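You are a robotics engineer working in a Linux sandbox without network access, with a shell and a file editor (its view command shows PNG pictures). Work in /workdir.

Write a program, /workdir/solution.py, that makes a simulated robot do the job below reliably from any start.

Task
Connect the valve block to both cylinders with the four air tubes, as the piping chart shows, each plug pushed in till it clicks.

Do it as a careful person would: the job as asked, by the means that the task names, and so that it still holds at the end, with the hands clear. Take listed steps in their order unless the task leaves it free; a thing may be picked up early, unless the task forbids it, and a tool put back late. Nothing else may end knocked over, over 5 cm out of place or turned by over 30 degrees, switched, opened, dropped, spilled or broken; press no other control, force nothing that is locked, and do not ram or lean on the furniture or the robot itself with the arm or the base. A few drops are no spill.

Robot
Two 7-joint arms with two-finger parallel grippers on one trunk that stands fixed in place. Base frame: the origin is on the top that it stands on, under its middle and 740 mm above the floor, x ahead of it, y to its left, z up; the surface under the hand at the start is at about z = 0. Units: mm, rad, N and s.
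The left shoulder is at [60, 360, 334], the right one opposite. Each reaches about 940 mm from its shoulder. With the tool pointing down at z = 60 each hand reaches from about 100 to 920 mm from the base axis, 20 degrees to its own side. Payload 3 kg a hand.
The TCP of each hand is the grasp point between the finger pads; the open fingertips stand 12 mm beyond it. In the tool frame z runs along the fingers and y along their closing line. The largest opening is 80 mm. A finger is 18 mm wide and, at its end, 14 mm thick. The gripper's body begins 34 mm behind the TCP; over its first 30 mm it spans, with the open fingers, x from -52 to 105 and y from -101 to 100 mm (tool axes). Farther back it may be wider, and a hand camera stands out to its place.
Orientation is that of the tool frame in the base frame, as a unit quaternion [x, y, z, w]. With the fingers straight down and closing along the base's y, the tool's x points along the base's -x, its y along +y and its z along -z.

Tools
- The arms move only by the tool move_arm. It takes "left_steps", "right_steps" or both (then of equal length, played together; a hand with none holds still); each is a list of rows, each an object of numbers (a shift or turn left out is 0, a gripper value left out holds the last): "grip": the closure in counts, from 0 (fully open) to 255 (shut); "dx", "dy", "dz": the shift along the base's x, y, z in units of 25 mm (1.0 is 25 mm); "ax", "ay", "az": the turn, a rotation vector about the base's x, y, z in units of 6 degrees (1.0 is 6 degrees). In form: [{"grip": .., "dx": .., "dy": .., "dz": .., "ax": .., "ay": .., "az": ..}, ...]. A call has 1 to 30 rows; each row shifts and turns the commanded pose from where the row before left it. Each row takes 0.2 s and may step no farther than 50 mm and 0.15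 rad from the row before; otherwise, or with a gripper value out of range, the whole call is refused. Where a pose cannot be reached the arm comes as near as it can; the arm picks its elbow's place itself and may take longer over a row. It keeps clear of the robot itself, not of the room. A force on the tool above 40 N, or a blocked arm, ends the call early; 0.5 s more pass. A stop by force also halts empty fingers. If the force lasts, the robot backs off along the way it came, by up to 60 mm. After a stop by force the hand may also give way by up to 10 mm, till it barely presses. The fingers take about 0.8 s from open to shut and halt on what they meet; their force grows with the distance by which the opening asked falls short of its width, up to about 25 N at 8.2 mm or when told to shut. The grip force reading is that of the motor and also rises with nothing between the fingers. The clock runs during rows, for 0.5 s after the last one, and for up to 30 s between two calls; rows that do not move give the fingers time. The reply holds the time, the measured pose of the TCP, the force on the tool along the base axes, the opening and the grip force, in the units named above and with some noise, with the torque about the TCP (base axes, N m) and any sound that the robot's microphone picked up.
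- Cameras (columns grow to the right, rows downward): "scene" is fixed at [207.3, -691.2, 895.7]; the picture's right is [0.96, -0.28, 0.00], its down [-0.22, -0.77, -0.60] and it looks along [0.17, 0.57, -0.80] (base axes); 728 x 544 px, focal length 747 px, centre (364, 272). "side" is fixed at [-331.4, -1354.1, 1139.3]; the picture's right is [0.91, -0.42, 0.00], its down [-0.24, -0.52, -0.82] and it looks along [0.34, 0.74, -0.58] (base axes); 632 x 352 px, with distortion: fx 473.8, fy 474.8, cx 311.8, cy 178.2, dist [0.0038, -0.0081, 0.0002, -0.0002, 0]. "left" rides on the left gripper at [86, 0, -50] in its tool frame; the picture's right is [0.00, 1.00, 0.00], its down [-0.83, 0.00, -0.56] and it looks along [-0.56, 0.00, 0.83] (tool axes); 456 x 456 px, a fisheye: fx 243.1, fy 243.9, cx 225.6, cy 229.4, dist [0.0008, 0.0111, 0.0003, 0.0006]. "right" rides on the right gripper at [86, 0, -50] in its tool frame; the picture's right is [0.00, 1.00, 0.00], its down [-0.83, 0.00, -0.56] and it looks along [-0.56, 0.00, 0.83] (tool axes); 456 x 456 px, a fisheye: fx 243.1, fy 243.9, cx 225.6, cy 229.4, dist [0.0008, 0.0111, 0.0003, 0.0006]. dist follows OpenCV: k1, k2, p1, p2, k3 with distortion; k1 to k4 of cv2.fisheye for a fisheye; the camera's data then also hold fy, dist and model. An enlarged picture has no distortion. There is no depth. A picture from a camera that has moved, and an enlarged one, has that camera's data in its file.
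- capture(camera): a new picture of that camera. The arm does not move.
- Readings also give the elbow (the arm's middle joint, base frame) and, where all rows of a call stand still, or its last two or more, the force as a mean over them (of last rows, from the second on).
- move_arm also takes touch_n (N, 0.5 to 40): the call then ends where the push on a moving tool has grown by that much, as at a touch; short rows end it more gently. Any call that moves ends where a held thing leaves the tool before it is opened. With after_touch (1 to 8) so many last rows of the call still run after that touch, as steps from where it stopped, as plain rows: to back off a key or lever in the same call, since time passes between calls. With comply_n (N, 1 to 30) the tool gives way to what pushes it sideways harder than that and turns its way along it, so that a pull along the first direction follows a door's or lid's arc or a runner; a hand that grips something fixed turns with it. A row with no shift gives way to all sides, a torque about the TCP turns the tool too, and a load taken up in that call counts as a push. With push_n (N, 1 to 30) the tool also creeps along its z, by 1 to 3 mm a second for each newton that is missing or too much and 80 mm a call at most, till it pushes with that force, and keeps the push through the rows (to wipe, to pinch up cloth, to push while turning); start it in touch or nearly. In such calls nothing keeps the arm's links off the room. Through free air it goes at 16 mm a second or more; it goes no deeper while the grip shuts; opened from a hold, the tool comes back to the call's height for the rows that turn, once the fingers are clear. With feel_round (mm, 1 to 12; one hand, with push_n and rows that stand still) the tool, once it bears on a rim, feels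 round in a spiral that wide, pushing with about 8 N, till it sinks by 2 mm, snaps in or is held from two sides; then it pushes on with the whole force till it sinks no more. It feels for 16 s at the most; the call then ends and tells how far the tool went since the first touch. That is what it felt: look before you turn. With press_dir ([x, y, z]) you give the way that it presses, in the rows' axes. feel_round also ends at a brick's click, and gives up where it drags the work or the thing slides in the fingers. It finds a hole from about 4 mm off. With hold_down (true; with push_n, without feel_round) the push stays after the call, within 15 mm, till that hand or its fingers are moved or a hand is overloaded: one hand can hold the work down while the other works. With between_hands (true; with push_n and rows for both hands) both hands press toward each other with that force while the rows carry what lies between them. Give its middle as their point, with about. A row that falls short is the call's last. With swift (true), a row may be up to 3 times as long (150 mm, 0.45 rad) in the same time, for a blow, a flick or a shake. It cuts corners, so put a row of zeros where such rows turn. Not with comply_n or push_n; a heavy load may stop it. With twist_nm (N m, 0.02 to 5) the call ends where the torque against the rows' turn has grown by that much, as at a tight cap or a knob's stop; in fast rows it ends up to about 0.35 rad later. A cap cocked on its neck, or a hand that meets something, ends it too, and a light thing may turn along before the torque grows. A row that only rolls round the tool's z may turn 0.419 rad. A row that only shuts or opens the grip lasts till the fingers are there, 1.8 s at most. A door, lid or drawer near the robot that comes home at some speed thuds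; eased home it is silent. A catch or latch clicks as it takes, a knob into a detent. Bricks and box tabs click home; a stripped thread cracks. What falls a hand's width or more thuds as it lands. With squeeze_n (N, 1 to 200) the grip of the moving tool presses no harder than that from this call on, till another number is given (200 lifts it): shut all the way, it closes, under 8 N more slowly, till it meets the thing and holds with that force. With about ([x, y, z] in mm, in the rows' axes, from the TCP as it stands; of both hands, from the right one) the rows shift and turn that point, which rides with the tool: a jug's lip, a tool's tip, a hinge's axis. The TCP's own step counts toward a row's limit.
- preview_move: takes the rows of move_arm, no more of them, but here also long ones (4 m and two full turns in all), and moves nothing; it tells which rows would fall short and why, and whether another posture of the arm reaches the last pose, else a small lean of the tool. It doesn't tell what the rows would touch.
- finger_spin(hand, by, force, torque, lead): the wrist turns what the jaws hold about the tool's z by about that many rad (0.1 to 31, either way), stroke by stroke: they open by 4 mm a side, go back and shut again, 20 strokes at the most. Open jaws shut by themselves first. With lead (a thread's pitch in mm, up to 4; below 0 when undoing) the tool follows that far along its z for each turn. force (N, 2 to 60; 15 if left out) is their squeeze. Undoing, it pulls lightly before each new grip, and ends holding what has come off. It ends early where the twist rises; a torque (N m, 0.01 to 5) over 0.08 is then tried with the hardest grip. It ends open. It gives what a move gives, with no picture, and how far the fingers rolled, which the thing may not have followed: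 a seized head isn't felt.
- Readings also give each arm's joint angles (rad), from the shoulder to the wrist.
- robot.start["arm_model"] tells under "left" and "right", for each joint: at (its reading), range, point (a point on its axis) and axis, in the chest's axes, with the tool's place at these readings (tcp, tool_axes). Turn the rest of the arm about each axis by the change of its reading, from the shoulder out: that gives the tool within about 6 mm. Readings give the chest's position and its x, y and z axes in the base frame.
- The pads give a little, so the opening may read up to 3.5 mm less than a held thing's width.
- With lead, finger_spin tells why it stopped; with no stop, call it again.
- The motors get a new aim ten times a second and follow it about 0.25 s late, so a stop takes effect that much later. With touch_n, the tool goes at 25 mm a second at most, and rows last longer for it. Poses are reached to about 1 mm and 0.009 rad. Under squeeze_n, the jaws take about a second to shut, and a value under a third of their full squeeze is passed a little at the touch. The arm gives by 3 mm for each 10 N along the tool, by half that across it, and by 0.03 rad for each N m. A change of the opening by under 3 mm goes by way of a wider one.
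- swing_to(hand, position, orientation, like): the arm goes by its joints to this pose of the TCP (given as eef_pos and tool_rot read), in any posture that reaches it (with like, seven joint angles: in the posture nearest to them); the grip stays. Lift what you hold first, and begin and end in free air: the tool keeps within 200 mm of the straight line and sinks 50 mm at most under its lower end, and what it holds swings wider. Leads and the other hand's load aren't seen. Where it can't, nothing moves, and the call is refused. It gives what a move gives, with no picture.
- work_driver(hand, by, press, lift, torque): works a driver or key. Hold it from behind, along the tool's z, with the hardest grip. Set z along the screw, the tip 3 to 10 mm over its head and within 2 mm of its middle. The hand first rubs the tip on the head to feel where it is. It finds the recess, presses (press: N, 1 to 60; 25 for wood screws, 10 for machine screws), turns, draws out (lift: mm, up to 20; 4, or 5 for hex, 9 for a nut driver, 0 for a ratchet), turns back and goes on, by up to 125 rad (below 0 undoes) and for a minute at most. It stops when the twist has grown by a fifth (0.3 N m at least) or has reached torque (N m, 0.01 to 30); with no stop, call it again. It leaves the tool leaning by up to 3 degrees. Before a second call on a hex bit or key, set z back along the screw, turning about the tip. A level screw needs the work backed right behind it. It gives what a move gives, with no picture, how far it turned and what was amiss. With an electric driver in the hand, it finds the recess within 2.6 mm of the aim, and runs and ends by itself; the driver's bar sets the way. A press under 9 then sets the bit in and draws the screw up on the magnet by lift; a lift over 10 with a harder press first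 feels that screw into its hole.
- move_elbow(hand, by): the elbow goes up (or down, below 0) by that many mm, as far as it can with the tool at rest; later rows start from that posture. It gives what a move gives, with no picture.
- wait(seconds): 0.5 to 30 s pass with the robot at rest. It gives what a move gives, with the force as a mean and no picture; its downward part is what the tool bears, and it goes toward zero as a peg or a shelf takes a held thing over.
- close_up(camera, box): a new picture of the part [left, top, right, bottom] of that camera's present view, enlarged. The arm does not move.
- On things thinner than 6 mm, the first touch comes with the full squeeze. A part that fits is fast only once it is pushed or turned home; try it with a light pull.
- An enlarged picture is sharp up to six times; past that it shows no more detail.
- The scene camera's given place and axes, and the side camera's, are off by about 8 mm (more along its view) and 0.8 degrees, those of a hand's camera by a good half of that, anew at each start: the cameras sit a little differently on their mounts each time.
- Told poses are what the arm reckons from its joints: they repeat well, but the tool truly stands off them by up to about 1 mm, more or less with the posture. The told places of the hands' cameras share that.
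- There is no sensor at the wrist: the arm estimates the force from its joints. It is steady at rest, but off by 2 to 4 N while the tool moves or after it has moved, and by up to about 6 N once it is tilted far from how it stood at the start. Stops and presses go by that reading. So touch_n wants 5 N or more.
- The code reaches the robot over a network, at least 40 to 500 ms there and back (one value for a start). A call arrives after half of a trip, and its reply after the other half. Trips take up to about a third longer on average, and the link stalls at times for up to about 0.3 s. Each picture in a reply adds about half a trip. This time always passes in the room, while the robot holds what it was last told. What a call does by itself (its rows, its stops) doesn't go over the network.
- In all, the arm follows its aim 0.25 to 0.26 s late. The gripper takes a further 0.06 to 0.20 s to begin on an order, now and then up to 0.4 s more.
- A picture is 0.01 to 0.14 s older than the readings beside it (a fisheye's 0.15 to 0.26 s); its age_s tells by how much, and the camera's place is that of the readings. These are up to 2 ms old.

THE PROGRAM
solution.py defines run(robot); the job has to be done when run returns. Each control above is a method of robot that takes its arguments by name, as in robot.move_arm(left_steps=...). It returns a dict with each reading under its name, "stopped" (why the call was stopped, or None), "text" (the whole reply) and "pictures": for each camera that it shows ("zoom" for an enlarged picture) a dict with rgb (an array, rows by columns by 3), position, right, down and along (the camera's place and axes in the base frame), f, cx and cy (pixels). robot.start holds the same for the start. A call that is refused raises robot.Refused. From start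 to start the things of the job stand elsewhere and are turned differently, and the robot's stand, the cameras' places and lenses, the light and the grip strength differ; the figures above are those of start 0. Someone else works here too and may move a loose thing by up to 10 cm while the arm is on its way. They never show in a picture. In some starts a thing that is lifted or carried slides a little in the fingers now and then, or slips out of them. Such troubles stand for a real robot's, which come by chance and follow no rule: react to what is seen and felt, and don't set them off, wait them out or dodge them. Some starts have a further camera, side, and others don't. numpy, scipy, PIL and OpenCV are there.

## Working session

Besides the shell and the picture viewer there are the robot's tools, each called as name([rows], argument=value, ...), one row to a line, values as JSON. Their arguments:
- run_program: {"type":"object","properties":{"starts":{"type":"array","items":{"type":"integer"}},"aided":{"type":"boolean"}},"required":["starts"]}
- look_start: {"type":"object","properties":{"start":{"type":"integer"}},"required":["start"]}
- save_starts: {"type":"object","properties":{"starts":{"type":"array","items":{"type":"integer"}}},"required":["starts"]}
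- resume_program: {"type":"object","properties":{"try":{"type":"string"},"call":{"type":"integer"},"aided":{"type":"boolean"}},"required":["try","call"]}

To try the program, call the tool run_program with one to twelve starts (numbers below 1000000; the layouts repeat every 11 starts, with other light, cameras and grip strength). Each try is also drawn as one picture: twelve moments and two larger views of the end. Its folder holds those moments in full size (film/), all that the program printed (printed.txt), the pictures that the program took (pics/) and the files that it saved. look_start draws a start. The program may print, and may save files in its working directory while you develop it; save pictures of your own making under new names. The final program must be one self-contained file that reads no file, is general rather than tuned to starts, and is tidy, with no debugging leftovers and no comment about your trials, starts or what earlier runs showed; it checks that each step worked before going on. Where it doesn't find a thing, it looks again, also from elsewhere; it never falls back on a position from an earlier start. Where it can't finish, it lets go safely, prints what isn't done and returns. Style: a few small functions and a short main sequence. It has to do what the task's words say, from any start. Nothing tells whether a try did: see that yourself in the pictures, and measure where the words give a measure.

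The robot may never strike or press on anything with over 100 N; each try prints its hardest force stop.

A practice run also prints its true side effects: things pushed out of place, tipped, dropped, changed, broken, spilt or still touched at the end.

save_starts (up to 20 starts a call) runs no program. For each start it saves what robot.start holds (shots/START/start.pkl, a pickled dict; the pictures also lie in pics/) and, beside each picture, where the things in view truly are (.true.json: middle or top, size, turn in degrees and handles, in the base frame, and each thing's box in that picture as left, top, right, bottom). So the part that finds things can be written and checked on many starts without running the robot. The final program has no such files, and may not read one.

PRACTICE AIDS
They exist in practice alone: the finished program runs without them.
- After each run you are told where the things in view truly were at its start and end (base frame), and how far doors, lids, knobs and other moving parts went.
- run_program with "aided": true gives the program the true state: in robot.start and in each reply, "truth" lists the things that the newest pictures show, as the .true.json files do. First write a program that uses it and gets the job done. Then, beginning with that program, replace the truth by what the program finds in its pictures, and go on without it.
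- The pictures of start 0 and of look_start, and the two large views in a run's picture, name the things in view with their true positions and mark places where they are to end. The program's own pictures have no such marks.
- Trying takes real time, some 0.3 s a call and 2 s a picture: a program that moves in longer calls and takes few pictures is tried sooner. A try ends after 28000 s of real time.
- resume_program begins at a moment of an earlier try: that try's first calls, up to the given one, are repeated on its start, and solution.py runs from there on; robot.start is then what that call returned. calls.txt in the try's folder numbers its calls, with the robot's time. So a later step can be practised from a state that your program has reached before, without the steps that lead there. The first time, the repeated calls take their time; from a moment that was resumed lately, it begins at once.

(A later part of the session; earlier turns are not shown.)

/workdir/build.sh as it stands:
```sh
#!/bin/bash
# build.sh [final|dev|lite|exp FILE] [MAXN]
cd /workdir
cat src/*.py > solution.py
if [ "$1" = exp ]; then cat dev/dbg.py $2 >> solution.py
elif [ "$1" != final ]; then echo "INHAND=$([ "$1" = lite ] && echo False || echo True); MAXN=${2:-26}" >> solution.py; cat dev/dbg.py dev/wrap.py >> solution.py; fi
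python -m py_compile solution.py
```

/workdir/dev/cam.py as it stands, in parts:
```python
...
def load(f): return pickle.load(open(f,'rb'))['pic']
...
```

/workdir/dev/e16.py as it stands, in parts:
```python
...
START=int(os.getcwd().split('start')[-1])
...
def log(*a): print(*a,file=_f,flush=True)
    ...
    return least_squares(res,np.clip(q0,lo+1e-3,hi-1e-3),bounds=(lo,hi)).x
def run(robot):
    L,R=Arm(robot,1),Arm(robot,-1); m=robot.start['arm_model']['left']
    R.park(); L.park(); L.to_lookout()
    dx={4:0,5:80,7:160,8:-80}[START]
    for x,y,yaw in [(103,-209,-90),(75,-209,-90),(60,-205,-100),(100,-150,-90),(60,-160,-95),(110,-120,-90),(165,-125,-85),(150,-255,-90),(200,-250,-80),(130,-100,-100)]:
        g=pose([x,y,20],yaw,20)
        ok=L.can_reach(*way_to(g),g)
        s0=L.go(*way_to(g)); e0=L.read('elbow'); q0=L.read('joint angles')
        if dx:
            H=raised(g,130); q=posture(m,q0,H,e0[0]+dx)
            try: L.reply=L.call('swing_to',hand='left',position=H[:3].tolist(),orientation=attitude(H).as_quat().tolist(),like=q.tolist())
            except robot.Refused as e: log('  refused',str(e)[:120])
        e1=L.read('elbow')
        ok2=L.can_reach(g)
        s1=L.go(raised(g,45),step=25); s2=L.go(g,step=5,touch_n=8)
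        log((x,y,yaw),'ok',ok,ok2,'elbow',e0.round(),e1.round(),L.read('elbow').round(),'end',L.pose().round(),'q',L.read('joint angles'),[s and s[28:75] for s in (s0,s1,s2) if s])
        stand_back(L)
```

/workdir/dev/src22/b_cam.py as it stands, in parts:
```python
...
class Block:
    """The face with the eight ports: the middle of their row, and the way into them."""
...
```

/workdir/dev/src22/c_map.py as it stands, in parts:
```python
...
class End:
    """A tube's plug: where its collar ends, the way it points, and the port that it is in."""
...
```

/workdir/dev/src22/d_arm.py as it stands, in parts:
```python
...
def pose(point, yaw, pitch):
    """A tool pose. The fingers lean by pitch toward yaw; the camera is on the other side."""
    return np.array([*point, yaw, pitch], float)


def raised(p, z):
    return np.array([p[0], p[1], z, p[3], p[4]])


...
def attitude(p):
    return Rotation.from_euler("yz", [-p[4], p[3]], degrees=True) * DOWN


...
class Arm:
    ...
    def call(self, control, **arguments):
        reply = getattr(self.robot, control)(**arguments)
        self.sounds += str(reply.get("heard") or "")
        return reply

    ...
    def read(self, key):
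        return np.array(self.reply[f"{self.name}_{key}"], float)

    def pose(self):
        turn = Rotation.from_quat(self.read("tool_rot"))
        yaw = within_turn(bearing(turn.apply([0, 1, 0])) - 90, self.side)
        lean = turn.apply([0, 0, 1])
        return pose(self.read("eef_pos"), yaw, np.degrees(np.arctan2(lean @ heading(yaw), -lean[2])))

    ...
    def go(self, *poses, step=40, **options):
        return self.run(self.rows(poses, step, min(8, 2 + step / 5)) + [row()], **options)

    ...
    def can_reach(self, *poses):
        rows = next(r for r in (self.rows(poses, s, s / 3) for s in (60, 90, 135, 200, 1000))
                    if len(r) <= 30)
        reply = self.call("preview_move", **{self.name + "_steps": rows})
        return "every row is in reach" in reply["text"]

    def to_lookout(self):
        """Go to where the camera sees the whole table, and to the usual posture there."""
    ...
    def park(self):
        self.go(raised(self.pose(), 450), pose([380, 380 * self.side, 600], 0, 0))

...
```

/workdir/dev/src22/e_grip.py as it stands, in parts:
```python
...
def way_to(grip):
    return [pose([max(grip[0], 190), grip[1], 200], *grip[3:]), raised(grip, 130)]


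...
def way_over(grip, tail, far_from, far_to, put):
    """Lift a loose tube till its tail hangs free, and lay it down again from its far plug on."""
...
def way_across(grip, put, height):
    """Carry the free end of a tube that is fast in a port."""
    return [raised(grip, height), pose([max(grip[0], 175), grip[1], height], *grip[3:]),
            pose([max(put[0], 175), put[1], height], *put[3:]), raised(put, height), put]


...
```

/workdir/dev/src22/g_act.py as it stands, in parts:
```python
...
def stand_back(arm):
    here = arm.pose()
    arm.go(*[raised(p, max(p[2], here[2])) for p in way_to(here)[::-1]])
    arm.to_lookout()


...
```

run_program(starts=[4,5,7,8], aided=true)

```text
start 4: the program ran to its end; ended at 292 s after 139 calls; force stops 0; side effects: none; picture: runs/024_start4/film.png
truly, at the start (base frame, mm): blue air tube middle [235.0, -139.0, 4.0]; blue tube plug middle [280.0, 63.0, 7.0], turned -61.0 degrees; blue tube plug middle [171.0, -336.0, 7.0], turned -94.0 degrees; black air tube middle [99.0, -67.0, 4.0]; black tube plug middle [53.0, 135.0, 7.0], turned -75.0 degrees; black tube plug middle [138.0, -270.0, 7.0], turned -57.0 degrees; blue air tube middle [174.0, -19.0, 4.0]; blue tube plug middle [153.0, 187.0, 7.0], turned -86.0 degrees; blue tube plug middle [184.0, -225.0, 7.0], turned -81.0 degrees; black air tube middle [221.0, -73.0, 9.0]; black tube plug middle [228.0, 134.0, 7.0], turned 172.0 degrees; black tube plug middle [247.0, -277.0, 7.0], turned 14.0 degrees; leaflet middle [529.0, -445.0, 133.0], turned -90.0 degrees; piping chart middle [526.0, 14.0, 133.0], turned -90.0 degrees; fuse carton middle [500.0, 310.0, 23.0], turned -85.0 degrees; shim carton middle [595.0, 315.0,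 23.0], turned -93.0 degrees
truly, at the end (base frame, mm): blue air tube middle [235.0, -139.0, 4.0]; blue tube plug middle [280.0, 63.0, 7.0], turned -70.0 degrees; blue tube plug middle [171.0, -336.0, 7.0], turned -91.0 degrees; black air tube middle [99.0, -67.0, 4.0]; black tube plug middle [53.0, 135.0, 7.0], turned -72.0 degrees; black tube plug middle [138.0, -270.0, 7.0], turned -67.0 degrees; blue air tube middle [174.0, -19.0, 4.0]; blue tube plug middle [153.0, 187.0, 7.0], turned -85.0 degrees; blue tube plug middle [184.0, -226.0, 7.0], turned -84.0 degrees; black air tube middle [224.0, -72.0, 8.0]; black tube plug middle [227.0, 134.0, 7.0], turned 173.0 degrees; black tube plug middle [247.0, -278.0, 7.0], turned 11.0 degrees; piping chart middle [526.0, 14.0, 133.0], turned -90.0 degrees

start 5: the program ran to its end; ended at 333 s after 139 calls; force stops 0; side effects: none; picture: runs/024_start5/film.png
truly, at the start (base frame, mm): blue air tube middle [41.0, -34.0, 4.0]; blue tube plug middle [69.0, 171.0, 7.0], turned -95.0 degrees; blue tube plug middle [4.0, -238.0, 7.0], turned -78.0 degrees; black air tube middle [140.0, -64.0, 4.0]; black tube plug middle [131.0, 143.0, 7.0], turned -85.0 degrees; black tube plug middle [141.0, -271.0, 7.0], turned -68.0 degrees; blue air tube middle [278.0, -137.0, 6.0]; blue tube plug middle [283.0, 70.0, 7.0], turned 174.0 degrees; blue tube plug middle [273.0, -345.0, 7.0], turned -1.0 degrees; black air tube middle [238.0, -71.0, 4.0]; black tube plug middle [245.0, 136.0, 7.0], turned -89.0 degrees; black tube plug middle [223.0, -277.0, 7.0], turned -72.0 degrees; leaflet middle [529.0, -445.0, 133.0], turned -90.0 degrees; piping chart middle [522.0, 6.0, 133.0], turned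 -93.0 degrees; filter bowl middle [200.0, -450.0, 111.0], turned -90.0 degrees; baffle nut middle [200.0, -450.0, 106.0], turned -90.0 degrees
truly, at the end (base frame, mm): blue air tube middle [40.0, -34.0, 4.0]; blue tube plug middle [69.0, 171.0, 7.0], turned -92.0 degrees; blue tube plug middle [4.0, -238.0, 7.0], turned -105.0 degrees; black air tube middle [140.0, -64.0, 4.0]; black tube plug middle [131.0, 143.0, 7.0], turned -82.0 degrees; black tube plug middle [141.0, -271.0, 7.0], turned -78.0 degrees; blue air tube middle [278.0, -137.0, 6.0]; blue tube plug middle [283.0, 70.0, 7.0], turned 174.0 degrees; blue tube plug middle [273.0, -345.0, 7.0], turned -1.0 degrees; black air tube middle [238.0, -71.0, 4.0]; black tube plug middle [245.0, 136.0, 7.0], turned -85.0 degrees; black tube plug middle [223.0, -277.0, 7.0], turned -94.0 degrees; piping chart middle [522.0, 6.0, 133.0], turned -93.0 degrees

start 7: the program ran to its end; ended at 309 s after 139 calls; force stops 0; side effects: none; picture: runs/024_start7/film.png
truly, at the start (base frame, mm): blue air tube middle [83.0, 38.0, 4.0]; blue tube plug middle [133.0, 239.0, 7.0], turned -102.0 degrees; blue tube plug middle [24.0, -161.0, 7.0], turned -84.0 degrees; black air tube middle [207.0, 64.0, 4.0]; black tube plug middle [205.0, 271.0, 7.0], turned -108.0 degrees; black tube plug middle [232.0, -141.0, 7.0], turned -49.0 degrees; blue air tube middle [153.0, -47.0, 4.0]; blue tube plug middle [151.0, 160.0, 7.0], turned -78.0 degrees; blue tube plug middle [150.0, -254.0, 7.0], turned -71.0 degrees; black air tube middle [306.0, 65.0, 4.0]; black tube plug middle [318.0, 272.0, 7.0], turned -98.0 degrees; black tube plug middle [290.0, -141.0, 7.0], turned -90.0 degrees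; piping chart middle [535.0, 15.0, 133.0], turned -88.0 degrees; leaflet middle [529.0, -445.0, 133.0], turned -90.0 degrees; fuse carton middle [500.0, 310.0, 23.0], turned -85.0 degrees; shim carton middle [595.0, 315.0, 23.0], turned -93.0 degrees
truly, at the end (base frame, mm): blue air tube middle [83.0, 38.0, 4.0]; blue tube plug middle [133.0, 239.0, 7.0], turned -97.0 degrees; blue tube plug middle [28.0, -162.0, 7.0], turned -97.0 degrees; black air tube middle [207.0, 64.0, 4.0]; black tube plug middle [205.0, 271.0, 7.0], turned -107.0 degrees; black tube plug middle [232.0, -141.0, 7.0], turned -50.0 degrees; blue air tube middle [154.0, -46.0, 4.0]; blue tube plug middle [151.0, 161.0, 7.0], turned -78.0 degrees; blue tube plug middle [150.0, -254.0, 7.0], turned -87.0 degrees; black air tube middle [306.0, 65.0, 4.0]; black tube plug middle [318.0, 272.0, 7.0], turned -98.0 degrees; black tube plug middle [290.0, -141.0, 7.0], turned -90.0 degrees; piping chart middle [535.0, 15.0, 133.0], turned -88.0 degrees

start 8: the program ran to its end; ended at 375 s after 139 calls; force stops 0; side effects: none; picture: runs/024_start8/film.png
truly, at the start (base frame, mm): blue air tube middle [83.0, 39.0, 4.0]; blue tube plug middle [89.0, 246.0, 7.0], turned -89.0 degrees; blue tube plug middle [70.0, -167.0, 7.0], turned -72.0 degrees; black air tube middle [131.0, -58.0, 4.0]; black tube plug middle [119.0, 149.0, 7.0], turned -84.0 degrees; black tube plug middle [135.0, -265.0, 7.0], turned -67.0 degrees; blue air tube middle [295.0, -142.0, 4.0]; blue tube plug middle [283.0, 64.0, 7.0], turned -84.0 degrees; blue tube plug middle [299.0, -349.0, 7.0], turned -67.0 degrees; black air tube middle [254.0, 33.0, 4.0]; black tube plug middle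 [238.0, 240.0, 7.0], turned -83.0 degrees; black tube plug middle [262.0, -174.0, 7.0], turned -66.0 degrees; leaflet middle [529.0, -445.0, 133.0], turned -90.0 degrees; piping chart middle [531.0, 24.0, 133.0], turned -94.0 degrees; fuse carton middle [500.0, 310.0, 23.0], turned -85.0 degrees; filter bowl middle [200.0, -450.0, 111.0], turned -90.0 degrees
truly, at the end (base frame, mm): blue air tube middle [83.0, 39.0, 4.0]; blue tube plug middle [89.0, 246.0, 7.0], turned -89.0 degrees; blue tube plug middle [70.0, -167.0, 7.0], turned -75.0 degrees; black air tube middle [131.0, -57.0, 4.0]; black tube plug middle [119.0, 150.0, 7.0], turned -80.0 degrees; black tube plug middle [135.0, -264.0, 7.0], turned -90.0 degrees; blue air tube middle [295.0, -142.0, 4.0]; blue tube plug middle [283.0, 64.0, 7.0], turned -84.0 degrees; blue tube plug middle [299.0, -349.0, 7.0], turned -67.0 degrees; black air tube middle [254.0, 33.0, 4.0]; black tube plug middle [238.0, 240.0, 7.0], turned -83.0 degrees; black tube plug middle [262.0, -174.0, 7.0], turned -66.0 degrees; piping chart middle [531.0, 24.0, 133.0], turned -94.0 degrees
```

```bash
cd /workdir && for s in 4 5 7 8; do echo == $s; cut -c1-230 runs/024_start$s/log.txt | sed 's/  */ /g; s/\. / /g; s/\.\]/]/g; s/\[ /[/g'; done
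```

```text
== 4
look [1.84 -0.53 -0.71 2.51 -0.1 1.15 1.26] [140 448 638]
[1.83 -0.53 -0.7 2.51 -0.09 1.15 1.26] [139 447 638.9]
[103 -209 20 -90 20] OK [51 104 537] [2.2 1.1 -0.1 -1 ]
[60 -160 20 -95 20] OK [71 117 552] [2.4 -0.7 -0.2 0.5]
[110 -120 20 -90 20] [-0 1 72 0 -0] [-9 190 604] [2.5 1.5 0.1 -1.3]
[130 -100 20 -100 20] OK [-24 142 562] [2.4 1.9 0.3 -1.9]
[200 -200 20 -65 20] OK [81 104 536] [2.2 0.4 -0.1 -0.1]
[140 -215 20 -115 20] [0 -1 8 -0 -0] [83 111 545] [2.1 1.1 0.2 -1.5] : the force on the tool cha
[60 -200 20 -110 0] NO [78 -0 151 0 -0] [21 187 609] [2.1 0.3 0.7 -0.7]
[165 40 20 -80 20] OK [352 415 469] [2.8 -2.3 0.7 1.2]
[200 40 20 -65 20] OK [319 359 533] [2.7 -2.3 0.5 1.6]
[165 70 20 -80 20] NO OK [-203 232 479] [2.9 2.3 0.8 -1.6]
[157 98 20 -98 0] [1 -0 72 0 0] [151 361 648] [3 -0.9 0.3 0.1]
[155 80 20 -96 0] OK [55 186 610] [2.8 1.3 0 -1.4]
[120 60 20 -96 0] OK [73 191 613] [2.9 0.8 -0.1 -0.9]
[277 120 75 0 20] [-0 -0 30 -0 -1] [106 328 656] [2.9 -1.4 0.2 2.1]
[277 160 75 0 20] NO [-5 -12 131 0 -3] [126 585 562] [3 -1.2 1 1.7]
[277 -236 75 0 20] OK [38 98 528] [2 0 0.5 1.4]
[277 -336 75 0 0] OK [152 78 470] [1.4 -0 0.9 1.3]
[270 -120 35 -180 -38] OK [-2 112 537] [2.3 -0.8 0.3 -1 ]
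[270 -20 35 -180 -38] OK [-0 135 563] [2.5 -1.3 0.2 -0.5]
== 5
look [2.1 -0.69 -0.93 2.5 -0.31 1.19 1.44] [200 467 609]
[2.02 -0.63 -0.87 2.5 -0.23 1.17 1.38] [179 459.9 621.2]
[103 -209 20 -90 20] OK [19 104 533] [2.1 1.3 0 -1.2]
[60 -160 20 -95 20] OK [66 117 552] [2.4 -0.7 -0.2 0.5]
[110 -120 20 -90 20] [-0 0 66 -0 -0] [8 183 604] [2.5 1.5 0.1 -1.3]
[130 -100 20 -100 20] OK [379 373 265] [2.5 -2.1 1.1 0.6]
[200 -200 20 -65 20] OK [67 101 533] [2.2 0.7 -0.1 -0.3]
[140 -215 20 -115 20] OK [79 107 539] [2.1 1.1 0.2 -1.6]
[60 -200 20 -110 0] NO [78 0 152 0 0] [2 187 605] [2.1 0.4 0.8 -0.8]
[165 40 20 -80 20] OK [76 174 602] [2.6 2.7 0.2 -2.7]
[200 40 20 -65 20] OK [311 346 542] [2.7 -2.3 0.5 1.7]
[165 70 20 -80 20] NO OK [-196 229 488] [2.9 2.3 0.8 -1.6]
[157 98 20 -98 0] OK [-113 202 561] [2.8 1.7 0.5 -1.6]
[155 80 20 -96 0] OK [56 187 611] [2.8 1.3 0 -1.4]
[120 60 20 -96 0] OK [73 192 614] [2.9 0.8 -0 -0.9]
[277 120 75 0 20] [-0 -0 26 -0 -1] [93 306 654] [2.9 -1.4 0.2 2.1]
[277 160 75 0 20] NO [-5 -12 133 0 -3] [122 583 565] [3 -1.2 1 1.7]
[277 -236 75 0 20] OK [41 98 529] [2 0 0.5 1.4]
[277 -336 75 0 0] OK [156 80 471] [1.4 -0.1 0.9 1.3]
[270 -120 35 -180 -38] OK [55 122 558] [2.3 -1.1 0.4 -0.8]
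[270 -20 35 -180 -38] OK [386 372 322] [2.6 -2.3 1.9 -0.8]
== 7
look [2.26 -0.85 -1.05 2.48 -0.48 1.26 1.59] [250 477 573]
[2.19 -0.77 -1 2.49 -0.39 1.22 1.52] [226.1 472.9 592 ]
[103 -209 20 -90 20] OK [7 106 533] [2.1 1.4 0.1 -1.2]
[60 -160 20 -95 20] OK [72 117 552] [2.4 -0.8 -0.2 0.6]
[110 -120 20 -90 20] [-1 0 70 0 0] [0 187 604] [2.5 1.5 0.1 -1.3]
[130 -100 20 -100 20] OK [378 373 262] [2.5 -2.1 1.2 0.6]
[200 -200 20 -65 20] OK [62 101 533] [2.2 0.9 -0.1 -0.5]
[140 -215 20 -115 20] OK [85 107 540] [2.1 1.1 0.2 -1.6]
[60 -200 20 -110 0] NO [78 0 151 0 -0] [-3 184 602] [2.1 0.4 0.8 -0.8]
[165 40 20 -80 20] OK [69 174 602] [2.6 2.7 0.2 -2.7]
[200 40 20 -65 20] OK [312 347 542] [2.7 -2.3 0.5 1.7]
[165 70 20 -80 20] NO OK [-198 230 485] [2.9 2.3 0.8 -1.6]
[157 98 20 -98 0] [0 1 104 -0 0] [185 445 624] [3 -1 0.6 0.1]
[155 80 20 -96 0] OK [62 186 611] [2.8 1.3 0 -1.4]
[120 60 20 -96 0] OK [75 192 614] [2.9 0.7 -0.1 -0.9]
[277 120 75 0 20] [0 1 25 0 -0] [93 305 654] [2.9 -1.4 0.2 2.1]
[277 160 75 0 20] NO [-5 -12 133 -0 -3] [126 587 560] [3 -1.2 1 1.7]
[277 -236 75 0 20] OK [34 97 526] [2 0.1 0.5 1.3]
[277 -336 75 0 0] OK [153 78 470] [1.4 -0 0.9 1.3]
[270 -120 35 -180 -38] OK [-30 109 523] [2.3 -0.6 0.2 -1.1]
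[270 -20 35 -180 -38] OK [386 372 324] [2.6 -2.3 1.8 -0.8]
== 8
look [2.4 -1.06 -1.12 2.46 -0.65 1.37 1.75] [300 479 521]
[2.4 -1.06 -1.12 2.46 -0.66 1.38 1.75] [301 479 518.9]
[103 -209 20 -90 20] OK [8 106 533] [2.1 1.4 0.1 -1.2]
[60 -160 20 -95 20] NO [18 -0 81 -0 0] [16 182 604] [2.4 1.1 0.1 -1 ]
[110 -120 20 -90 20] [0 -0 67 0 -0] [12 183 604] [2.5 1.5 0.1 -1.3]
[130 -100 20 -100 20] OK [379 372 265] [2.5 -2.1 1.2 0.6]
[200 -200 20 -65 20] OK [57 99 530] [2.2 0.9 -0 -0.5]
[140 -215 20 -115 20] OK [83 107 540] [2.1 1.1 0.2 -1.6]
[60 -200 20 -110 0] NO [84 -1 155 0 0] [26 189 610] [2.1 0.3 0.7 -0.7]
[165 40 20 -80 20] OK [70 175 603] [2.6 2.7 0.2 -2.7]
[200 40 20 -65 20] OK [313 349 540] [2.7 -2.3 0.5 1.7]
[165 70 20 -80 20] NO OK [-197 229 487] [2.9 2.3 0.8 -1.6]
[157 98 20 -98 0] OK [-9 187 603] [2.8 1.6 0.2 -1.7]
[155 80 20 -96 0] OK [61 186 611] [2.8 1.3 0 -1.4]
[120 60 20 -96 0] [-1 0 12 -0 0] [54 207 622] [2.9 0.8 0 -0.9] : the arm was blocked (arm 
[277 120 75 0 20] [0 0 26 -0 -0] [91 305 655] [2.9 -1.4 0.2 2.1]
[277 160 75 0 20] NO [-0 -7 110 0 -1] [-248 259 290] [3 1.5 1.4 0.1]
[277 -236 75 0 20] OK [45 99 530] [2 -0 0.5 1.4]
[277 -336 75 0 0] OK [179 87 468] [1.4 -0.2 0.9 1.4]
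[270 -120 35 -180 -38] OK [-32 109 522] [2.3 -0.5 0.2 -1.2]
[270 -20 35 -180 -38] OK [386 373 323] [2.6 -2.3 1.8 -0.8]
```

```bash
cd /workdir && cat > dev/t_ik.py <<'E'
import glob,pickle,sys
exec(''.join(open(f).read() for f in sorted(glob.glob('src/[a-e]*.py'))))
np.set_printoptions(precision=1,suppress=True,linewidth=200)
m=pickle.load(open('shots/0/start.pkl','rb'))['arm_model']['left']
AX,PT,AT0=np.array(m['axis']),np.array(m['point']),np.array(m['at']); lo,hi=np.array(m['range']).T
def fk(q):
    R=np.eye(3); t=np.zeros(3); ax=[]; pt=[]
    for i in range(7):
        ax.append(R@AX[i]); pt.append(R@PT[i]+t)
        T=cv2.Rodrigues(AX[i]*(q[i]-AT0[i]))[0]; t=R@(PT[i]-T@PT[i])+t; R=R@T
    p=R@m['tcp']+t; ax=np.array(ax); pt=np.array(pt)
    return p+[0,0,334],R@np.array(m['tool_axes']).T,pt+[0,0,334],np.r_[np.cross(ax,p-pt).T/300,ax.T]
def solve(q,P,n=60):
    q=np.array(q,float); A=attitude(P).as_matrix()
    for _ in range(n):
        p,R,pt,J=fk(q); e=np.r_[(P[:3]-p)/300,cv2.Rodrigues(A@R.T)[0].ravel()]
        if abs(e).max()<1e-4: break
        d=J.T@np.linalg.solve(J@J.T+1e-3*np.eye(6),e); q=np.clip(q+d*min(1,0.3/abs(d).max()),lo,hi)
    return q,abs(e).max()<2e-3,pt[3],np.linalg.svd(J)[1][-1]
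if __name__=='__main__':
  rng=np.random.default_rng(0)
  for P in [(190,40,130,-70,20),(190,40,16,-70,20),(277,120,115,0,20),(277,120,54,0,20),(308,120,54,0,20)]:
    P=np.array(P,float); S=[]
    for k in range(500):
        q,ok,e,sv=solve(rng.uniform(lo,hi)*[.8,.6,.6,1,1,1,1],P)
        if ok and e[2]>330 and abs(q[2])<1.7 and all(abs(q-s[0]).max()>0.45 for s in S): S.append((q,e,sv))
    print(P)
    for q,e,sv in sorted(S,key=lambda s:s[0][4]): print('   ',q,e.round(),'sv %.2f'%sv)
E
OMP_NUM_THREADS=1 python dev/t_ik.py | sed 's/  */ /g; s/\. / /g; s/\.\]/]/g; s/\[ /[/g'
```

```text
[190 40 130 -70 20]
 [1.3 0 -0.2 2.6 -2.8 -0.2 -3.6] [103 278 647] sv 0.03
 [-0.3 -0 1.2 2.8 -2 -0.2 1.7] [104 294 651] sv 0.03
 [-0.9 1.4 1.5 2.9 -1.9 1.1 0.9] [323 545 391] sv 0.41
 [0.4 -0 0.5 2.8 -1.9 -0.1 1.6] [105 300 652] sv 0.02
 [2.3 -1.1 -1.6 2.9 -1.8 0.9 1 ] [312 523 463] sv 0.36
 [0.9 -0 -0 2.8 -1.8 -0.1 1.5] [108 305 652] sv 0.02
 [1.4 -0 -0.5 2.8 -1.8 -0.1 1.4] [112 311 653] sv 0.02
 [2.3 -0.6 -1.5 2.9 -1.7 0.4 1.1] [231 430 603] sv 0.19
 [-0.9 0.5 1.7 2.9 -1.7 0.3 1.2] [215 413 617] sv 0.16
 [2 -0.1 -1.1 2.9 -1.7 -0 1.3] [126 327 652] sv 0.04
 [-0.5 -0.2 1.4 2.9 -1.5 -0.3 1.2] [49 264 646] sv 0.06
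 [0.1 -0.1 0.7 3 -1.2 -0.2 0.9] [79 301 655] sv 0.03
 [2.1 -0.1 -0.7 3 0.9 -0.2 -0.8] [93 314 656] sv 0.04
 [-0.2 0.4 1.7 2.9 1.5 -0.5 -1.4] [191 307 628] sv 0.11
 [0.6 -0.1 0.9 2.9 1.7 -0 -1.4] [43 294 653] sv 0.05
 [0.1 -0.6 1.5 2.9 1.7 0.4 -1.2] [-113 291 602] sv 0.20
 [1.3 -0.1 0.2 2.8 1.7 -0.1 -1.5] [62 293 654] sv 0.03
 [1.8 -0 -0.3 2.8 1.8 -0.1 -1.5] [70 293 653] sv 0.03
 [0.1 -1 1.6 2.9 1.8 0.9 -1.1] [-216 295 496] sv 0.34
 [2.3 -0.1 -0.9 2.8 1.9 -0.1 -1.6] [80 290 653] sv 0.03
 [0.1 -1.5 1.7 3 2 1.3 -1 ] [-263 312 335] sv 0.37
 [-0 0.1 1.4 2.7 2.4 -0.2 -2.3] [93 279 649] sv 0.04
 [0.4 0 0.8 2.6 2.9 -0.2 -2.8] [99 275 647] sv 0.04
[190 40 16 -70 20]
 [0.8 0.4 0.3 2.6 -2.8 0.2 -3.6] [186 209 595] sv 0.21
 [0.2 0.5 0.7 2.6 -2.5 0.3 2.1] [249 261 581] sv 0.25
 [-0.7 1.4 1.1 2.8 -2.3 1.1 1 ] [345 519 333] sv 0.43
 [-0.4 1 1.1 2.8 -2.3 0.7 1.4] [349 413 477] sv 0.36
 [2.9 1.1 -1.1 2.8 2.3 0.8 -1.4] [-205 208 450] sv 0.38
 [2.4 0.6 -0.8 2.7 2.4 0.4 -1.9] [-53 161 567] sv 0.29
 [1.5 0.4 -0.2 2.6 2.9 0.1 -2.8] [95 169 597] sv 0.21
[277 120 115 0 20]
 [2.2 0.4 -1.3 2.6 -2.9 -0.3 -2.4] [37 200 618] sv 0.23
 [-0.8 -0.5 1.6 2.6 -2.3 -0.3 -3.1] [12 189 608] sv 0.28
 [-1 1.2 1.6 2.9 -1.8 1.3 2 ] [282 568 453] sv 0.39
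 [-0.8 -0.8 1.5 2.8 -1.8 -0.5 -3.5] [-42 145 558] sv 0.19
 [2.1 -0.9 -1.5 2.9 -1.7 1.1 2.1] [254 529 535] sv 0.35
 [1.9 -0.3 -1.2 2.9 -1.5 0.5 2.1] [153 405 644] sv 0.21
 [1.2 -0.1 -0.4 2.9 -1.4 0.3 2 ] [103 350 658] sv 0.17
 [0.3 -0.2 0.4 3 -1.2 0.2 1.9] [74 321 658] sv 0.11
 [-0.1 -0.3 0.9 3 -0.9 0.1 1.7] [38 291 652] sv 0.08
 [-0.2 -0.4 1.5 3 0.7 0 0.6] [-26 254 631] sv 0.15
 [-0.3 -0.6 1.7 3 1.3 0.2 0.2] [-85 233 598] sv 0.15
 [0.2 0.3 1 2.8 1.8 -0.6 -0.6] [164 261 627] sv 0.16
 [1.1 0.2 0.2 2.7 2 -0.4 -0.8] [103 239 634] sv 0.11
 [1.9 0.2 -0.7 2.6 2.4 -0.3 -1.2] [67 219 629] sv 0.12
 [2.1 0.3 -1 2.6 2.9 -0.3 -1.7] [52 209 623] sv 0.18
[277 120 54 0 20]
 [1.8 0.5 -0.9 2.5 -2.9 -0.1 -2.3] [70 163 594] sv 0.24
 [1.8 0.4 -1 2.6 -2.4 -0.1 -2.9] [79 175 603] sv 0.18
 [-0.9 1.2 1.3 2.9 -2.1 1.3 2.1] [310 552 419] sv 0.41
 [1.6 0.2 -0.8 2.7 -1.9 0.1 -3.6] [120 228 627] sv 0.10
 [2.1 0.5 -1.2 3 -0.7 -0.3 1.7] [31 168 597] sv 0.24
 [2.1 0.4 -1 3 -0.1 -0.3 1.2] [43 181 606] sv 0.20
 [1.9 0.4 -0.7 3 0.4 -0.3 0.9] [56 185 610] sv 0.15
 [1.5 0.3 -0.2 2.9 1 -0.3 0.3] [93 187 609] sv 0.10
 [0.8 0.4 0.5 2.8 1.3 -0.5 -0 ] [161 201 601] sv 0.13
 [2.5 0.7 -1 2.8 1.8 0.3 -0.2] [-92 158 540] sv 0.19
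 [2.9 1.3 -1.1 2.9 1.9 0.8 0 ] [-220 202 391] sv 0.36
 [1.9 0.5 -0.7 2.6 2.5 -0.1 -1.2] [40 155 588] sv 0.18
 [1.9 0.5 -0.7 2.5 2.9 -0.1 -1.6] [55 156 589] sv 0.24
[308 120 54 0 20]
 [1.7 0.5 -0.8 2.5 -2.8 -0.1 -2.5] [97 164 593] sv 0.23
 [1.7 0.4 -0.9 2.6 -2.4 -0.1 -3 ] [105 177 601] sv 0.16
 [-1 1.5 1.3 2.9 -2.2 1.5 1.9] [294 588 334] sv 0.40
 [-0.9 1 1.3 2.8 -2 1.1 2.1] [303 526 476] sv 0.42
 [1.5 0.3 -0.8 2.7 -1.9 0 -3.6] [132 220 620] sv 0.09
 [1.7 0.4 -0.7 3 0.4 -0.3 0.8] [82 183 608] sv 0.16
 [1.5 0.3 -0.3 2.9 0.8 -0.3 0.4] [103 186 607] sv 0.11
 [1 0.4 0.2 2.8 1.2 -0.4 -0 ] [152 198 603] sv 0.11
 [2.6 1.1 -1.2 2.8 1.9 0.7 -0.2] [-170 151 435] sv 0.33
 [1.8 0.5 -0.6 2.5 2.5 -0.1 -1.3] [69 152 586] sv 0.18
 [1.7 0.5 -0.7 2.5 2.9 -0.1 -1.7] [83 155 587] sv 0.23
```

```bash
cd /workdir && python - <<'E'
s=open('dev/e16.py').read()
s=s[:s.index('def fk')]+'''def run(robot):
    L,R=Arm(robot,1),Arm(robot,-1)
    R.park(); L.park(); L.to_lookout()
    V={4:0,5:1,7:2,8:3}[START]
    BACK=[[2.4,0.3,-1.0,2.8,2.0,0.3,-1.6],[2.0,0.2,-0.7,2.6,2.6,0.0,-2.4]][V==2]
    OUT=[[0.7,0.5,0.7,2.2,-1.5,0.4,1.1],[0.4,0.7,0.9,2.2,-1.6,0.6,1.1]][V==2]
    block=Block([325,0,45,0])
    def st(g,*s):
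        d=L.pose()-g; return '%s e%s q%s %s'%('OK' if abs(d).max()<2.2 else d.round(),L.read('elbow').round(),L.read('joint angles')[4:].round(1),' '.join(x[28:55] for x in s if x))
    def down(g):
        s=[L.go(raised(g,g[2]+25),step=25),L.go(g,step=5,touch_n=8)]
        if V==3 and abs(L.pose()-g).max()>2.2:
            a=st(g,*s); L.reply=L.call('move_elbow',hand='left',by=-60); b=L.read('elbow').round(); s=['.'*28+'AFTER',L.go(g,step=5,touch_n=8)]; log('      elbow',a,b)
        return st(g,*s)
    for g,to in [((190,40,-70),120),((165,35,-80),120),((215,45,-62),120),((190,-25,-70),80),((190,-60,-70),20),((60,-200,-110),-84),
                 ((100,-205,-90),'SI'),((100,-150,-90),(100,-207,-90)),((110,-120,-90),(80,-207,-95)),((140,-208,-90),(120,-207,-85)),((60,-205,-100),'2A')]:
        g=pose([g[0],g[1],22],g[2],20)
        if isinstance(to,int): put=pose([277,to,60],0,20); way=way_across(g,put,115)
        elif isinstance(to,str):
            y={'SI':-236,'2A':-60}[to]; put=pose([277,y,60],0,20); way=way_over(g,427,np.array([g[0],170,0.]),End(np.array([200,y+285,0.]),63),put)
        else: put=pose([to[0],to[1],24],to[2],20); way=way_over(g,427,np.array([g[0],170,0.]),End(np.array([90,175,0.]),-to[2]),put)
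        ok=L.can_reach(*way_to(g),g,*way); t0=L.reply['time_s']
        s0=L.go(*way_to(g)); H=raised(g,130); r=''
        like=BACK if g[1]>-30 else OUT if g[1]<-90 else None
        if V in (1,2) and like:
            try: L.reply=L.call('swing_to',hand='left',position=H[:3].tolist(),orientation=attitude(H).as_quat().tolist(),like=like)
            except robot.Refused as e: r='refused'
        a=down(g); t1=L.reply['time_s']-t0
        s=L.go(*way[:-1],step=18); d=abs(L.pose()-way[-2]).max(); b=down(put)
        log(g[[0,1,3]].astype(int),to,'' if ok else 'NO',r,s0 and s0[28:55] or '',a,'%.0fs |'%t1,s and s[10:55] or '','%.0f'%d if d>2.5 else '',b)
        stand_back(L)
'''
open('dev/e18.py','w').write(s)
E
./build.sh exp dev/e18.py && echo ok
```

```text
ok
```

run_program(starts=[4,5,7,8], aided=true)

```text
start 4: the program ran to its end; ended at 326 s after 125 calls; force stops 0; side effects: none; picture: runs/025_start4/film.png
truly, at the start (base frame, mm): blue air tube middle [235.0, -139.0, 4.0]; blue tube plug middle [280.0, 63.0, 7.0], turned -61.0 degrees; blue tube plug middle [171.0, -336.0, 7.0], turned -94.0 degrees; black air tube middle [99.0, -67.0, 4.0]; black tube plug middle [53.0, 135.0, 7.0], turned -75.0 degrees; black tube plug middle [138.0, -270.0, 7.0], turned -57.0 degrees; blue air tube middle [174.0, -19.0, 4.0]; blue tube plug middle [153.0, 187.0, 7.0], turned -86.0 degrees; blue tube plug middle [184.0, -225.0, 7.0], turned -81.0 degrees; black air tube middle [221.0, -73.0, 9.0]; black tube plug middle [228.0, 134.0, 7.0], turned 172.0 degrees; black tube plug middle [247.0, -277.0, 7.0], turned 14.0 degrees; leaflet middle [529.0, -445.0, 133.0], turned -90.0 degrees; piping chart middle [526.0, 14.0, 133.0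], turned -90.0 degrees; fuse carton middle [500.0, 310.0, 23.0], turned -85.0 degrees; shim carton middle [595.0, 315.0, 23.0], turned -93.0 degrees
truly, at the end (base frame, mm): blue air tube middle [235.0, -139.0, 4.0]; blue tube plug middle [280.0, 63.0, 7.0], turned -67.0 degrees; blue tube plug middle [171.0, -336.0, 7.0], turned -92.0 degrees; black air tube middle [99.0, -67.0, 4.0]; black tube plug middle [53.0, 135.0, 7.0], turned -74.0 degrees; black tube plug middle [138.0, -270.0, 7.0], turned -61.0 degrees; blue air tube middle [174.0, -19.0, 4.0]; blue tube plug middle [153.0, 187.0, 7.0], turned -85.0 degrees; blue tube plug middle [184.0, -225.0, 7.0], turned -91.0 degrees; black air tube middle [223.0, -72.0, 8.0]; black tube plug middle [228.0, 134.0, 7.0], turned 173.0 degrees; black tube plug middle [247.0, -277.0, 7.0], turned 13.0 degrees; piping chart middle [526.0, 14.0, 133.0], turned -90.0 degrees

start 5: the program ran to its end; ended at 396 s after 135 calls; force stops 0; side effects: none; picture: runs/025_start5/film.png
truly, at the start (base frame, mm): blue air tube middle [41.0, -34.0, 4.0]; blue tube plug middle [69.0, 171.0, 7.0], turned -95.0 degrees; blue tube plug middle [4.0, -238.0, 7.0], turned -78.0 degrees; black air tube middle [140.0, -64.0, 4.0]; black tube plug middle [131.0, 143.0, 7.0], turned -85.0 degrees; black tube plug middle [141.0, -271.0, 7.0], turned -68.0 degrees; blue air tube middle [278.0, -137.0, 6.0]; blue tube plug middle [283.0, 70.0, 7.0], turned 174.0 degrees; blue tube plug middle [273.0, -345.0, 7.0], turned -1.0 degrees; black air tube middle [238.0, -71.0, 4.0]; black tube plug middle [245.0, 136.0, 7.0], turned -89.0 degrees; black tube plug middle [223.0, -277.0, 7.0], turned -72.0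 degrees; leaflet middle [529.0, -445.0, 133.0], turned -90.0 degrees; piping chart middle [522.0, 6.0, 133.0], turned -93.0 degrees; filter bowl middle [200.0, -450.0, 111.0], turned -90.0 degrees; baffle nut middle [200.0, -450.0, 106.0], turned -90.0 degrees
truly, at the end (base frame, mm): blue air tube middle [41.0, -34.0, 4.0]; blue tube plug middle [69.0, 171.0, 7.0], turned -93.0 degrees; blue tube plug middle [4.0, -238.0, 7.0], turned -100.0 degrees; black air tube middle [140.0, -64.0, 4.0]; black tube plug middle [131.0, 143.0, 7.0], turned -82.0 degrees; black tube plug middle [141.0, -271.0, 7.0], turned -80.0 degrees; blue air tube middle [278.0, -137.0, 6.0]; blue tube plug middle [283.0, 70.0, 7.0], turned 174.0 degrees; blue tube plug middle [273.0, -345.0, 7.0], turned -1.0 degrees; black air tube middle [238.0, -71.0, 4.0]; black tube plug middle [245.0, 136.0, 7.0], turned -89.0 degrees; black tube plug middle [223.0, -277.0, 7.0], turned -80.0 degrees; piping chart middle [522.0, 6.0, 133.0], turned -93.0 degrees

start 7: the program ran to its end; ended at 376 s after 135 calls; force stops 0; side effects: none; picture: runs/025_start7/film.png
truly, at the start (base frame, mm): blue air tube middle [83.0, 38.0, 4.0]; blue tube plug middle [133.0, 239.0, 7.0], turned -102.0 degrees; blue tube plug middle [24.0, -161.0, 7.0], turned -84.0 degrees; black air tube middle [207.0, 64.0, 4.0]; black tube plug middle [205.0, 271.0, 7.0], turned -108.0 degrees; black tube plug middle [232.0, -141.0, 7.0], turned -49.0 degrees; blue air tube middle [153.0, -47.0, 4.0]; blue tube plug middle [151.0, 160.0, 7.0], turned -78.0 degrees; blue tube plug middle [150.0, -254.0, 7.0], turned -71.0 degrees; black air tube middle [306.0, 65.0, 4.0]; black tube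 plug middle [318.0, 272.0, 7.0], turned -98.0 degrees; black tube plug middle [290.0, -141.0, 7.0], turned -90.0 degrees; piping chart middle [535.0, 15.0, 133.0], turned -88.0 degrees; leaflet middle [529.0, -445.0, 133.0], turned -90.0 degrees; fuse carton middle [500.0, 310.0, 23.0], turned -85.0 degrees; shim carton middle [595.0, 315.0, 23.0], turned -93.0 degrees
truly, at the end (base frame, mm): blue air tube middle [83.0, 38.0, 4.0]; blue tube plug middle [133.0, 239.0, 7.0], turned -113.0 degrees; blue tube plug middle [24.0, -160.0, 7.0], turned -86.0 degrees; black air tube middle [207.0, 64.0, 4.0]; black tube plug middle [205.0, 271.0, 7.0], turned -108.0 degrees; black tube plug middle [232.0, -141.0, 7.0], turned -49.0 degrees; blue air tube middle [153.0, -47.0, 4.0]; blue tube plug middle [151.0, 160.0, 7.0], turned -79.0 degrees; blue tube plug middle [150.0, -254.0, 7.0], turned -82.0 degrees; black air tube middle [306.0, 65.0, 4.0]; black tube plug middle [318.0, 272.0, 7.0], turned -98.0 degrees; black tube plug middle [290.0, -141.0, 7.0], turned -90.0 degrees; piping chart middle [535.0, 15.0, 133.0], turned -88.0 degrees

start 8: the program ran to its end; ended at 391 s after 135 calls; force stops 0; side effects: none; picture: runs/025_start8/film.png
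truly, at the start (base frame, mm): blue air tube middle [83.0, 39.0, 4.0]; blue tube plug middle [89.0, 246.0, 7.0], turned -89.0 degrees; blue tube plug middle [70.0, -167.0, 7.0], turned -72.0 degrees; black air tube middle [131.0, -58.0, 4.0]; black tube plug middle [119.0, 149.0, 7.0], turned -84.0 degrees; black tube plug middle [135.0, -265.0, 7.0], turned -67.0 degrees; blue air tube middle [295.0, -142.0, 4.0]; blue tube plug middle [283.0, 64.0, 7.0], turned -84.0 degrees; blue tube plug middle [299.0, -349.0, 7.0], turned -67.0 degrees; black air tube middle [254.0, 33.0, 4.0]; black tube plug middle [238.0, 240.0, 7.0], turned -83.0 degrees; black tube plug middle [262.0, -174.0, 7.0], turned -66.0 degrees; leaflet middle [529.0, -445.0, 133.0], turned -90.0 degrees; piping chart middle [531.0, 24.0, 133.0], turned -94.0 degrees; fuse carton middle [500.0, 310.0, 23.0], turned -85.0 degrees; filter bowl middle [200.0, -450.0, 111.0], turned -90.0 degrees
truly, at the end (base frame, mm): blue air tube middle [83.0, 39.0, 4.0]; blue tube plug middle [89.0, 246.0, 7.0], turned -88.0 degrees; blue tube plug middle [70.0, -167.0, 7.0], turned -84.0 degrees; black air tube middle [131.0, -58.0, 4.0]; black tube plug middle [119.0, 149.0, 7.0], turned -82.0 degrees; black tube plug middle [135.0, -265.0, 7.0], turned -79.0 degrees; blue air tube middle [295.0, -142.0, 4.0]; blue tube plug middle [283.0, 64.0, 7.0], turned -84.0 degrees; blue tube plug middle [299.0, -349.0, 7.0], turned -67.0 degrees; black air tube middle [254.0, 33.0, 4.0]; black tube plug middle [238.0, 240.0, 7.0], turned -83.0 degrees; black tube plug middle [262.0, -174.0, 7.0], turned -71.0 degrees; piping chart middle [531.0, 24.0, 133.0], turned -94.0 degrees
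```

```bash
cd /workdir && for s in 4 5 7 8; do echo == $s; cut -c1-260 runs/025_start$s/log.txt | sed 's/  */ /g; s/\. / /g; s/\.\]/]/g; s/\[ /[/g'; done
```

```text
== 4
[190 40 -70] 120 OK e[316 355 536] q[-2.3 0.5 1.6] 10s | [-0 0 44 -0 -0] e[88 307 655] q[-1.4 0.2 2.1] 
[165 35 -80] 120 OK e[-125 190 542] q[2.3 0.6 -1.8] 9s | OK e[40 162 593] q[2.4 -0.1 -1 ] 
[215 45 -62] 120 OK e[284 319 568] q[-2.3 0.4 1.8] 8s | [0 -0 42 -0 -0] e[90 304 654] q[-1.4 0.2 2.1] 
[190 -25 -70] 80 OK e[-58 150 555] q[2.2 0.3 -1.7] 10s | OK e[-63 159 560] q[1.6 0.2 -0 ] 
[190 -60 -70] 20 OK e[60 121 557] q[-0.7 -0.5 0.8] 7s | OK e[75 190 613] q[-0.9 0 2 ] 
[60 -200 -110] -84 OK e[101 114 545] q[0.4 -0.1 -0.8] 8s | OK e[-35 131 546] q[0.7 0.2 0.8] 
[100 -205 -90] SI [-1 -0 20 -0 -0] e[85 123 558] q[0.1 -0.1 -0.1] : the arm was blocked (arm 7s | OK e[180 130 532] q[-0.9 0.7 1.9] 
[100 -150 -90] (100, -207, -90) [1 0 80 0 -0] e[95 191 612] q[-0.3 -0.1 0.1] : the arm was blocked (arm : the arm was blocked (arm 7s | OK e[112 112 540] q[-0.8 -0.1 0.6] 
[110 -120 -90] (80, -207, -95) [0 1 89 0 0] e[93 214 624] q[-0.1 -0.1 -0.1] : the arm was blocked (arm : the arm was blocked (arm 7s | OK e[107 111 540] q[-0.6 -0.1 0.4] 
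[140 -208 -90] (120, -207, -85) [0 -0 6 -0 0] e[120 118 545] q[-0 -0.1 -0.2] : the force on the tool cha 8s | OK e[93 112 544] q[-0.2 -0.1 0.2] 
[60 -205 -100] 2A OK e[107 111 540] q[-0.7 -0.1 0.3] 9s | OK e[59 161 593] q[-0.4 0.2 1.6] 
== 5
[190 40 -70] 120 OK e[-32 165 579] q[2.4 0.3 -2 ] 14s | OK e[43 160 592] q[2.5 -0.1 -1.2] 
[165 35 -80] 120 OK e[-39 175 584] q[2.4 0.4 -2.1] 14s | OK e[41 162 593] q[2.5 -0.1 -1.2] 
[215 45 -62] 120 OK e[-23 155 575] q[2.4 0.3 -1.9] 14s | OK e[45 160 592] q[2.5 -0.1 -1.2] 
[190 -25 -70] 80 OK e[-28 147 566] q[2.2 0.3 -1.8] 14s | OK e[-61 159 561] q[1.6 0.2 -0 ] 
[190 -60 -70] 20 OK e[80 131 566] q[-0.6 -0.4 0.6] 8s | OK e[33 175 602] q[-0.1 -0 1.4] 
[60 -200 -110] -84 OK e[207 130 514] q[-1.4 0.1 0.6] 12s | OK e[153 189 596] q[-1 0.4 2.1] 
[100 -205 -90] SI OK e[210 136 518] q[-1.5 0.2 1.1] 10s | OK e[-15 84 491] q[0.4 0.5 1.1] 
[100 -150 -90] (100, -207, -90) OK e[216 157 536] q[-1.8 0.2 1.3] 11s | OK e[206 135 520] q[-1.5 0.2 1.1] 
[110 -120 -90] (80, -207, -95) OK e[234 177 541] q[-1.9 0.2 1.4] 12s | OK e[246 147 497] q[-1.6 0.3 1 ] 
[140 -208 -90] (120, -207, -85) OK e[263 162 496] q[-1.6 0.3 1 ] 11s | OK e[231 146 512] q[-1.6 0.3 1.1] 
[60 -205 -100] 2A OK e[201 128 515] q[-1.5 0.2 0.9] 11s | OK e[61 162 594] q[-0.4 0.2 1.6] 
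== 7
[190 40 -70] 120 OK e[12 164 591] q[2.5 0.2 -2.2] 13s | OK e[42 160 592] q[2.5 -0.1 -1.2] 
[165 35 -80] 120 OK e[-12 172 591] q[2.4 0.3 -2.2] 13s | OK e[45 162 593] q[2.5 -0.1 -1.2] 
[215 45 -62] 120 OK e[52 161 593] q[2.6 0.2 -2.3] 13s | OK e[44 162 593] q[2.5 -0.1 -1.2] 
[190 -25 -70] 80 OK e[49 145 579] q[2.5 0.1 -2.2] 12s | OK e[62 155 588] q[2.3 -0.2 -0.9] 
[190 -60 -70] 20 OK e[75 130 565] q[-0.6 -0.4 0.6] 7s | OK e[45 179 605] q[-0.4 -0 1.6] 
[60 -200 -110] -84 OK e[263 152 483] q[-1.6 0.3 0.7] 11s | OK e[156 191 596] q[-1.1 0.4 2.1] 
[100 -205 -90] SI OK e[267 160 488] q[-1.7 0.4 1.1] 10s | OK e[245 154 507] q[-1.2 0.9 2.1] 
[100 -150 -90] (100, -207, -90) OK e[272 184 509] q[-1.8 0.4 1.2] 10s | OK e[224 141 513] q[-1.6 0.3 1.1] 
[110 -120 -90] (80, -207, -95) OK e[280 203 517] q[-1.9 0.4 1.3] 11s | OK e[241 145 500] q[-1.6 0.3 1 ] 
[140 -208 -90] (120, -207, -85) OK e[276 169 487] q[-1.6 0.4 1 ] 10s | OK e[246 153 505] q[-1.6 0.3 1.2] 
[60 -205 -100] 2A OK e[259 148 483] q[-1.7 0.4 0.9] 11s | OK e[57 161 593] q[-0.4 0.1 1.6] 
== 8
 elbow [0 0 43 -0 0] e[91 309 655] q[-1.4 0.2 2.1] [91 309 655]
[190 40 -70] 120 OK e[317 355 536] q[-2.3 0.5 1.6] 11s | [0 0 43 -0 0] e[91 309 655] q[-1.4 0.2 2.1] AFTER
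[165 35 -80] 120 OK e[-122 188 544] q[2.3 0.6 -1.8] 10s | OK e[39 163 593] q[2.3 -0.1 -1 ] 
 elbow [-0 -0 43 -0 0] e[88 305 655] q[-1.4 0.2 2.1] [89 305 655]
[215 45 -62] 120 OK e[281 315 570] q[-2.3 0.4 1.9] 9s | [-0 -0 43 -0 -0] e[89 305 655] q[-1.4 0.2 2.1] AFTER
[190 -25 -70] 80 OK e[-59 151 555] q[2.2 0.3 -1.7] 11s | OK e[-66 159 558] q[1.6 0.2 -0 ] 
[190 -60 -70] 20 OK e[69 126 561] q[-0.6 -0.5 0.7] 8s | OK e[55 182 608] q[-0.6 0 1.7] 
[60 -200 -110] -84 OK e[103 114 545] q[0.4 -0.1 -0.8] 10s | OK e[-35 131 547] q[0.7 0.2 0.8] 
 elbow [1 -0 14 -0 -0] e[89 120 554] q[0 -0.1 -0.1] : the arm was blocked (arm [31 116 549]
[100 -205 -90] SI OK e[35 107 539] q[1.2 -0 -1.1] AFTER 13s | OK e[59 96 527] q[-0.1 0.5 1.5] 
 elbow [-0 -0 53 0 0] e[93 167 595] q[-0.3 -0.1 0.2] : the arm was blocked (arm : the arm was blocked (arm [278 220 532]
[100 -150 -90] (100, -207, -90) OK e[293 195 492] q[-1.9 0.5 1.2] AFTER 15s | OK e[248 151 500] q[-1.6 0.3 1.1] 
 elbow [0 -0 75 -0 -0] e[96 201 617] q[-0.1 -0.1 -0.1] : the arm was blocked (arm : the arm was blocked (arm [276 255 555]
[110 -120 -90] (80, -207, -95) OK e[307 219 495] q[-1.9 0.5 1.2] AFTER 16s | OK e[233 142 505] q[-1.6 0.3 1 ] 
[140 -208 -90] (120, -207, -85) OK e[117 114 541] q[0 -0.1 -0.2] 9s | OK e[94 112 543] q[-0.1 -0.1 0.1] 
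[60 -205 -100] 2A OK e[111 111 539] q[-0.7 -0.1 0.4] 10s | OK e[59 161 593] q[-0.4 0.2 1.6] 
```

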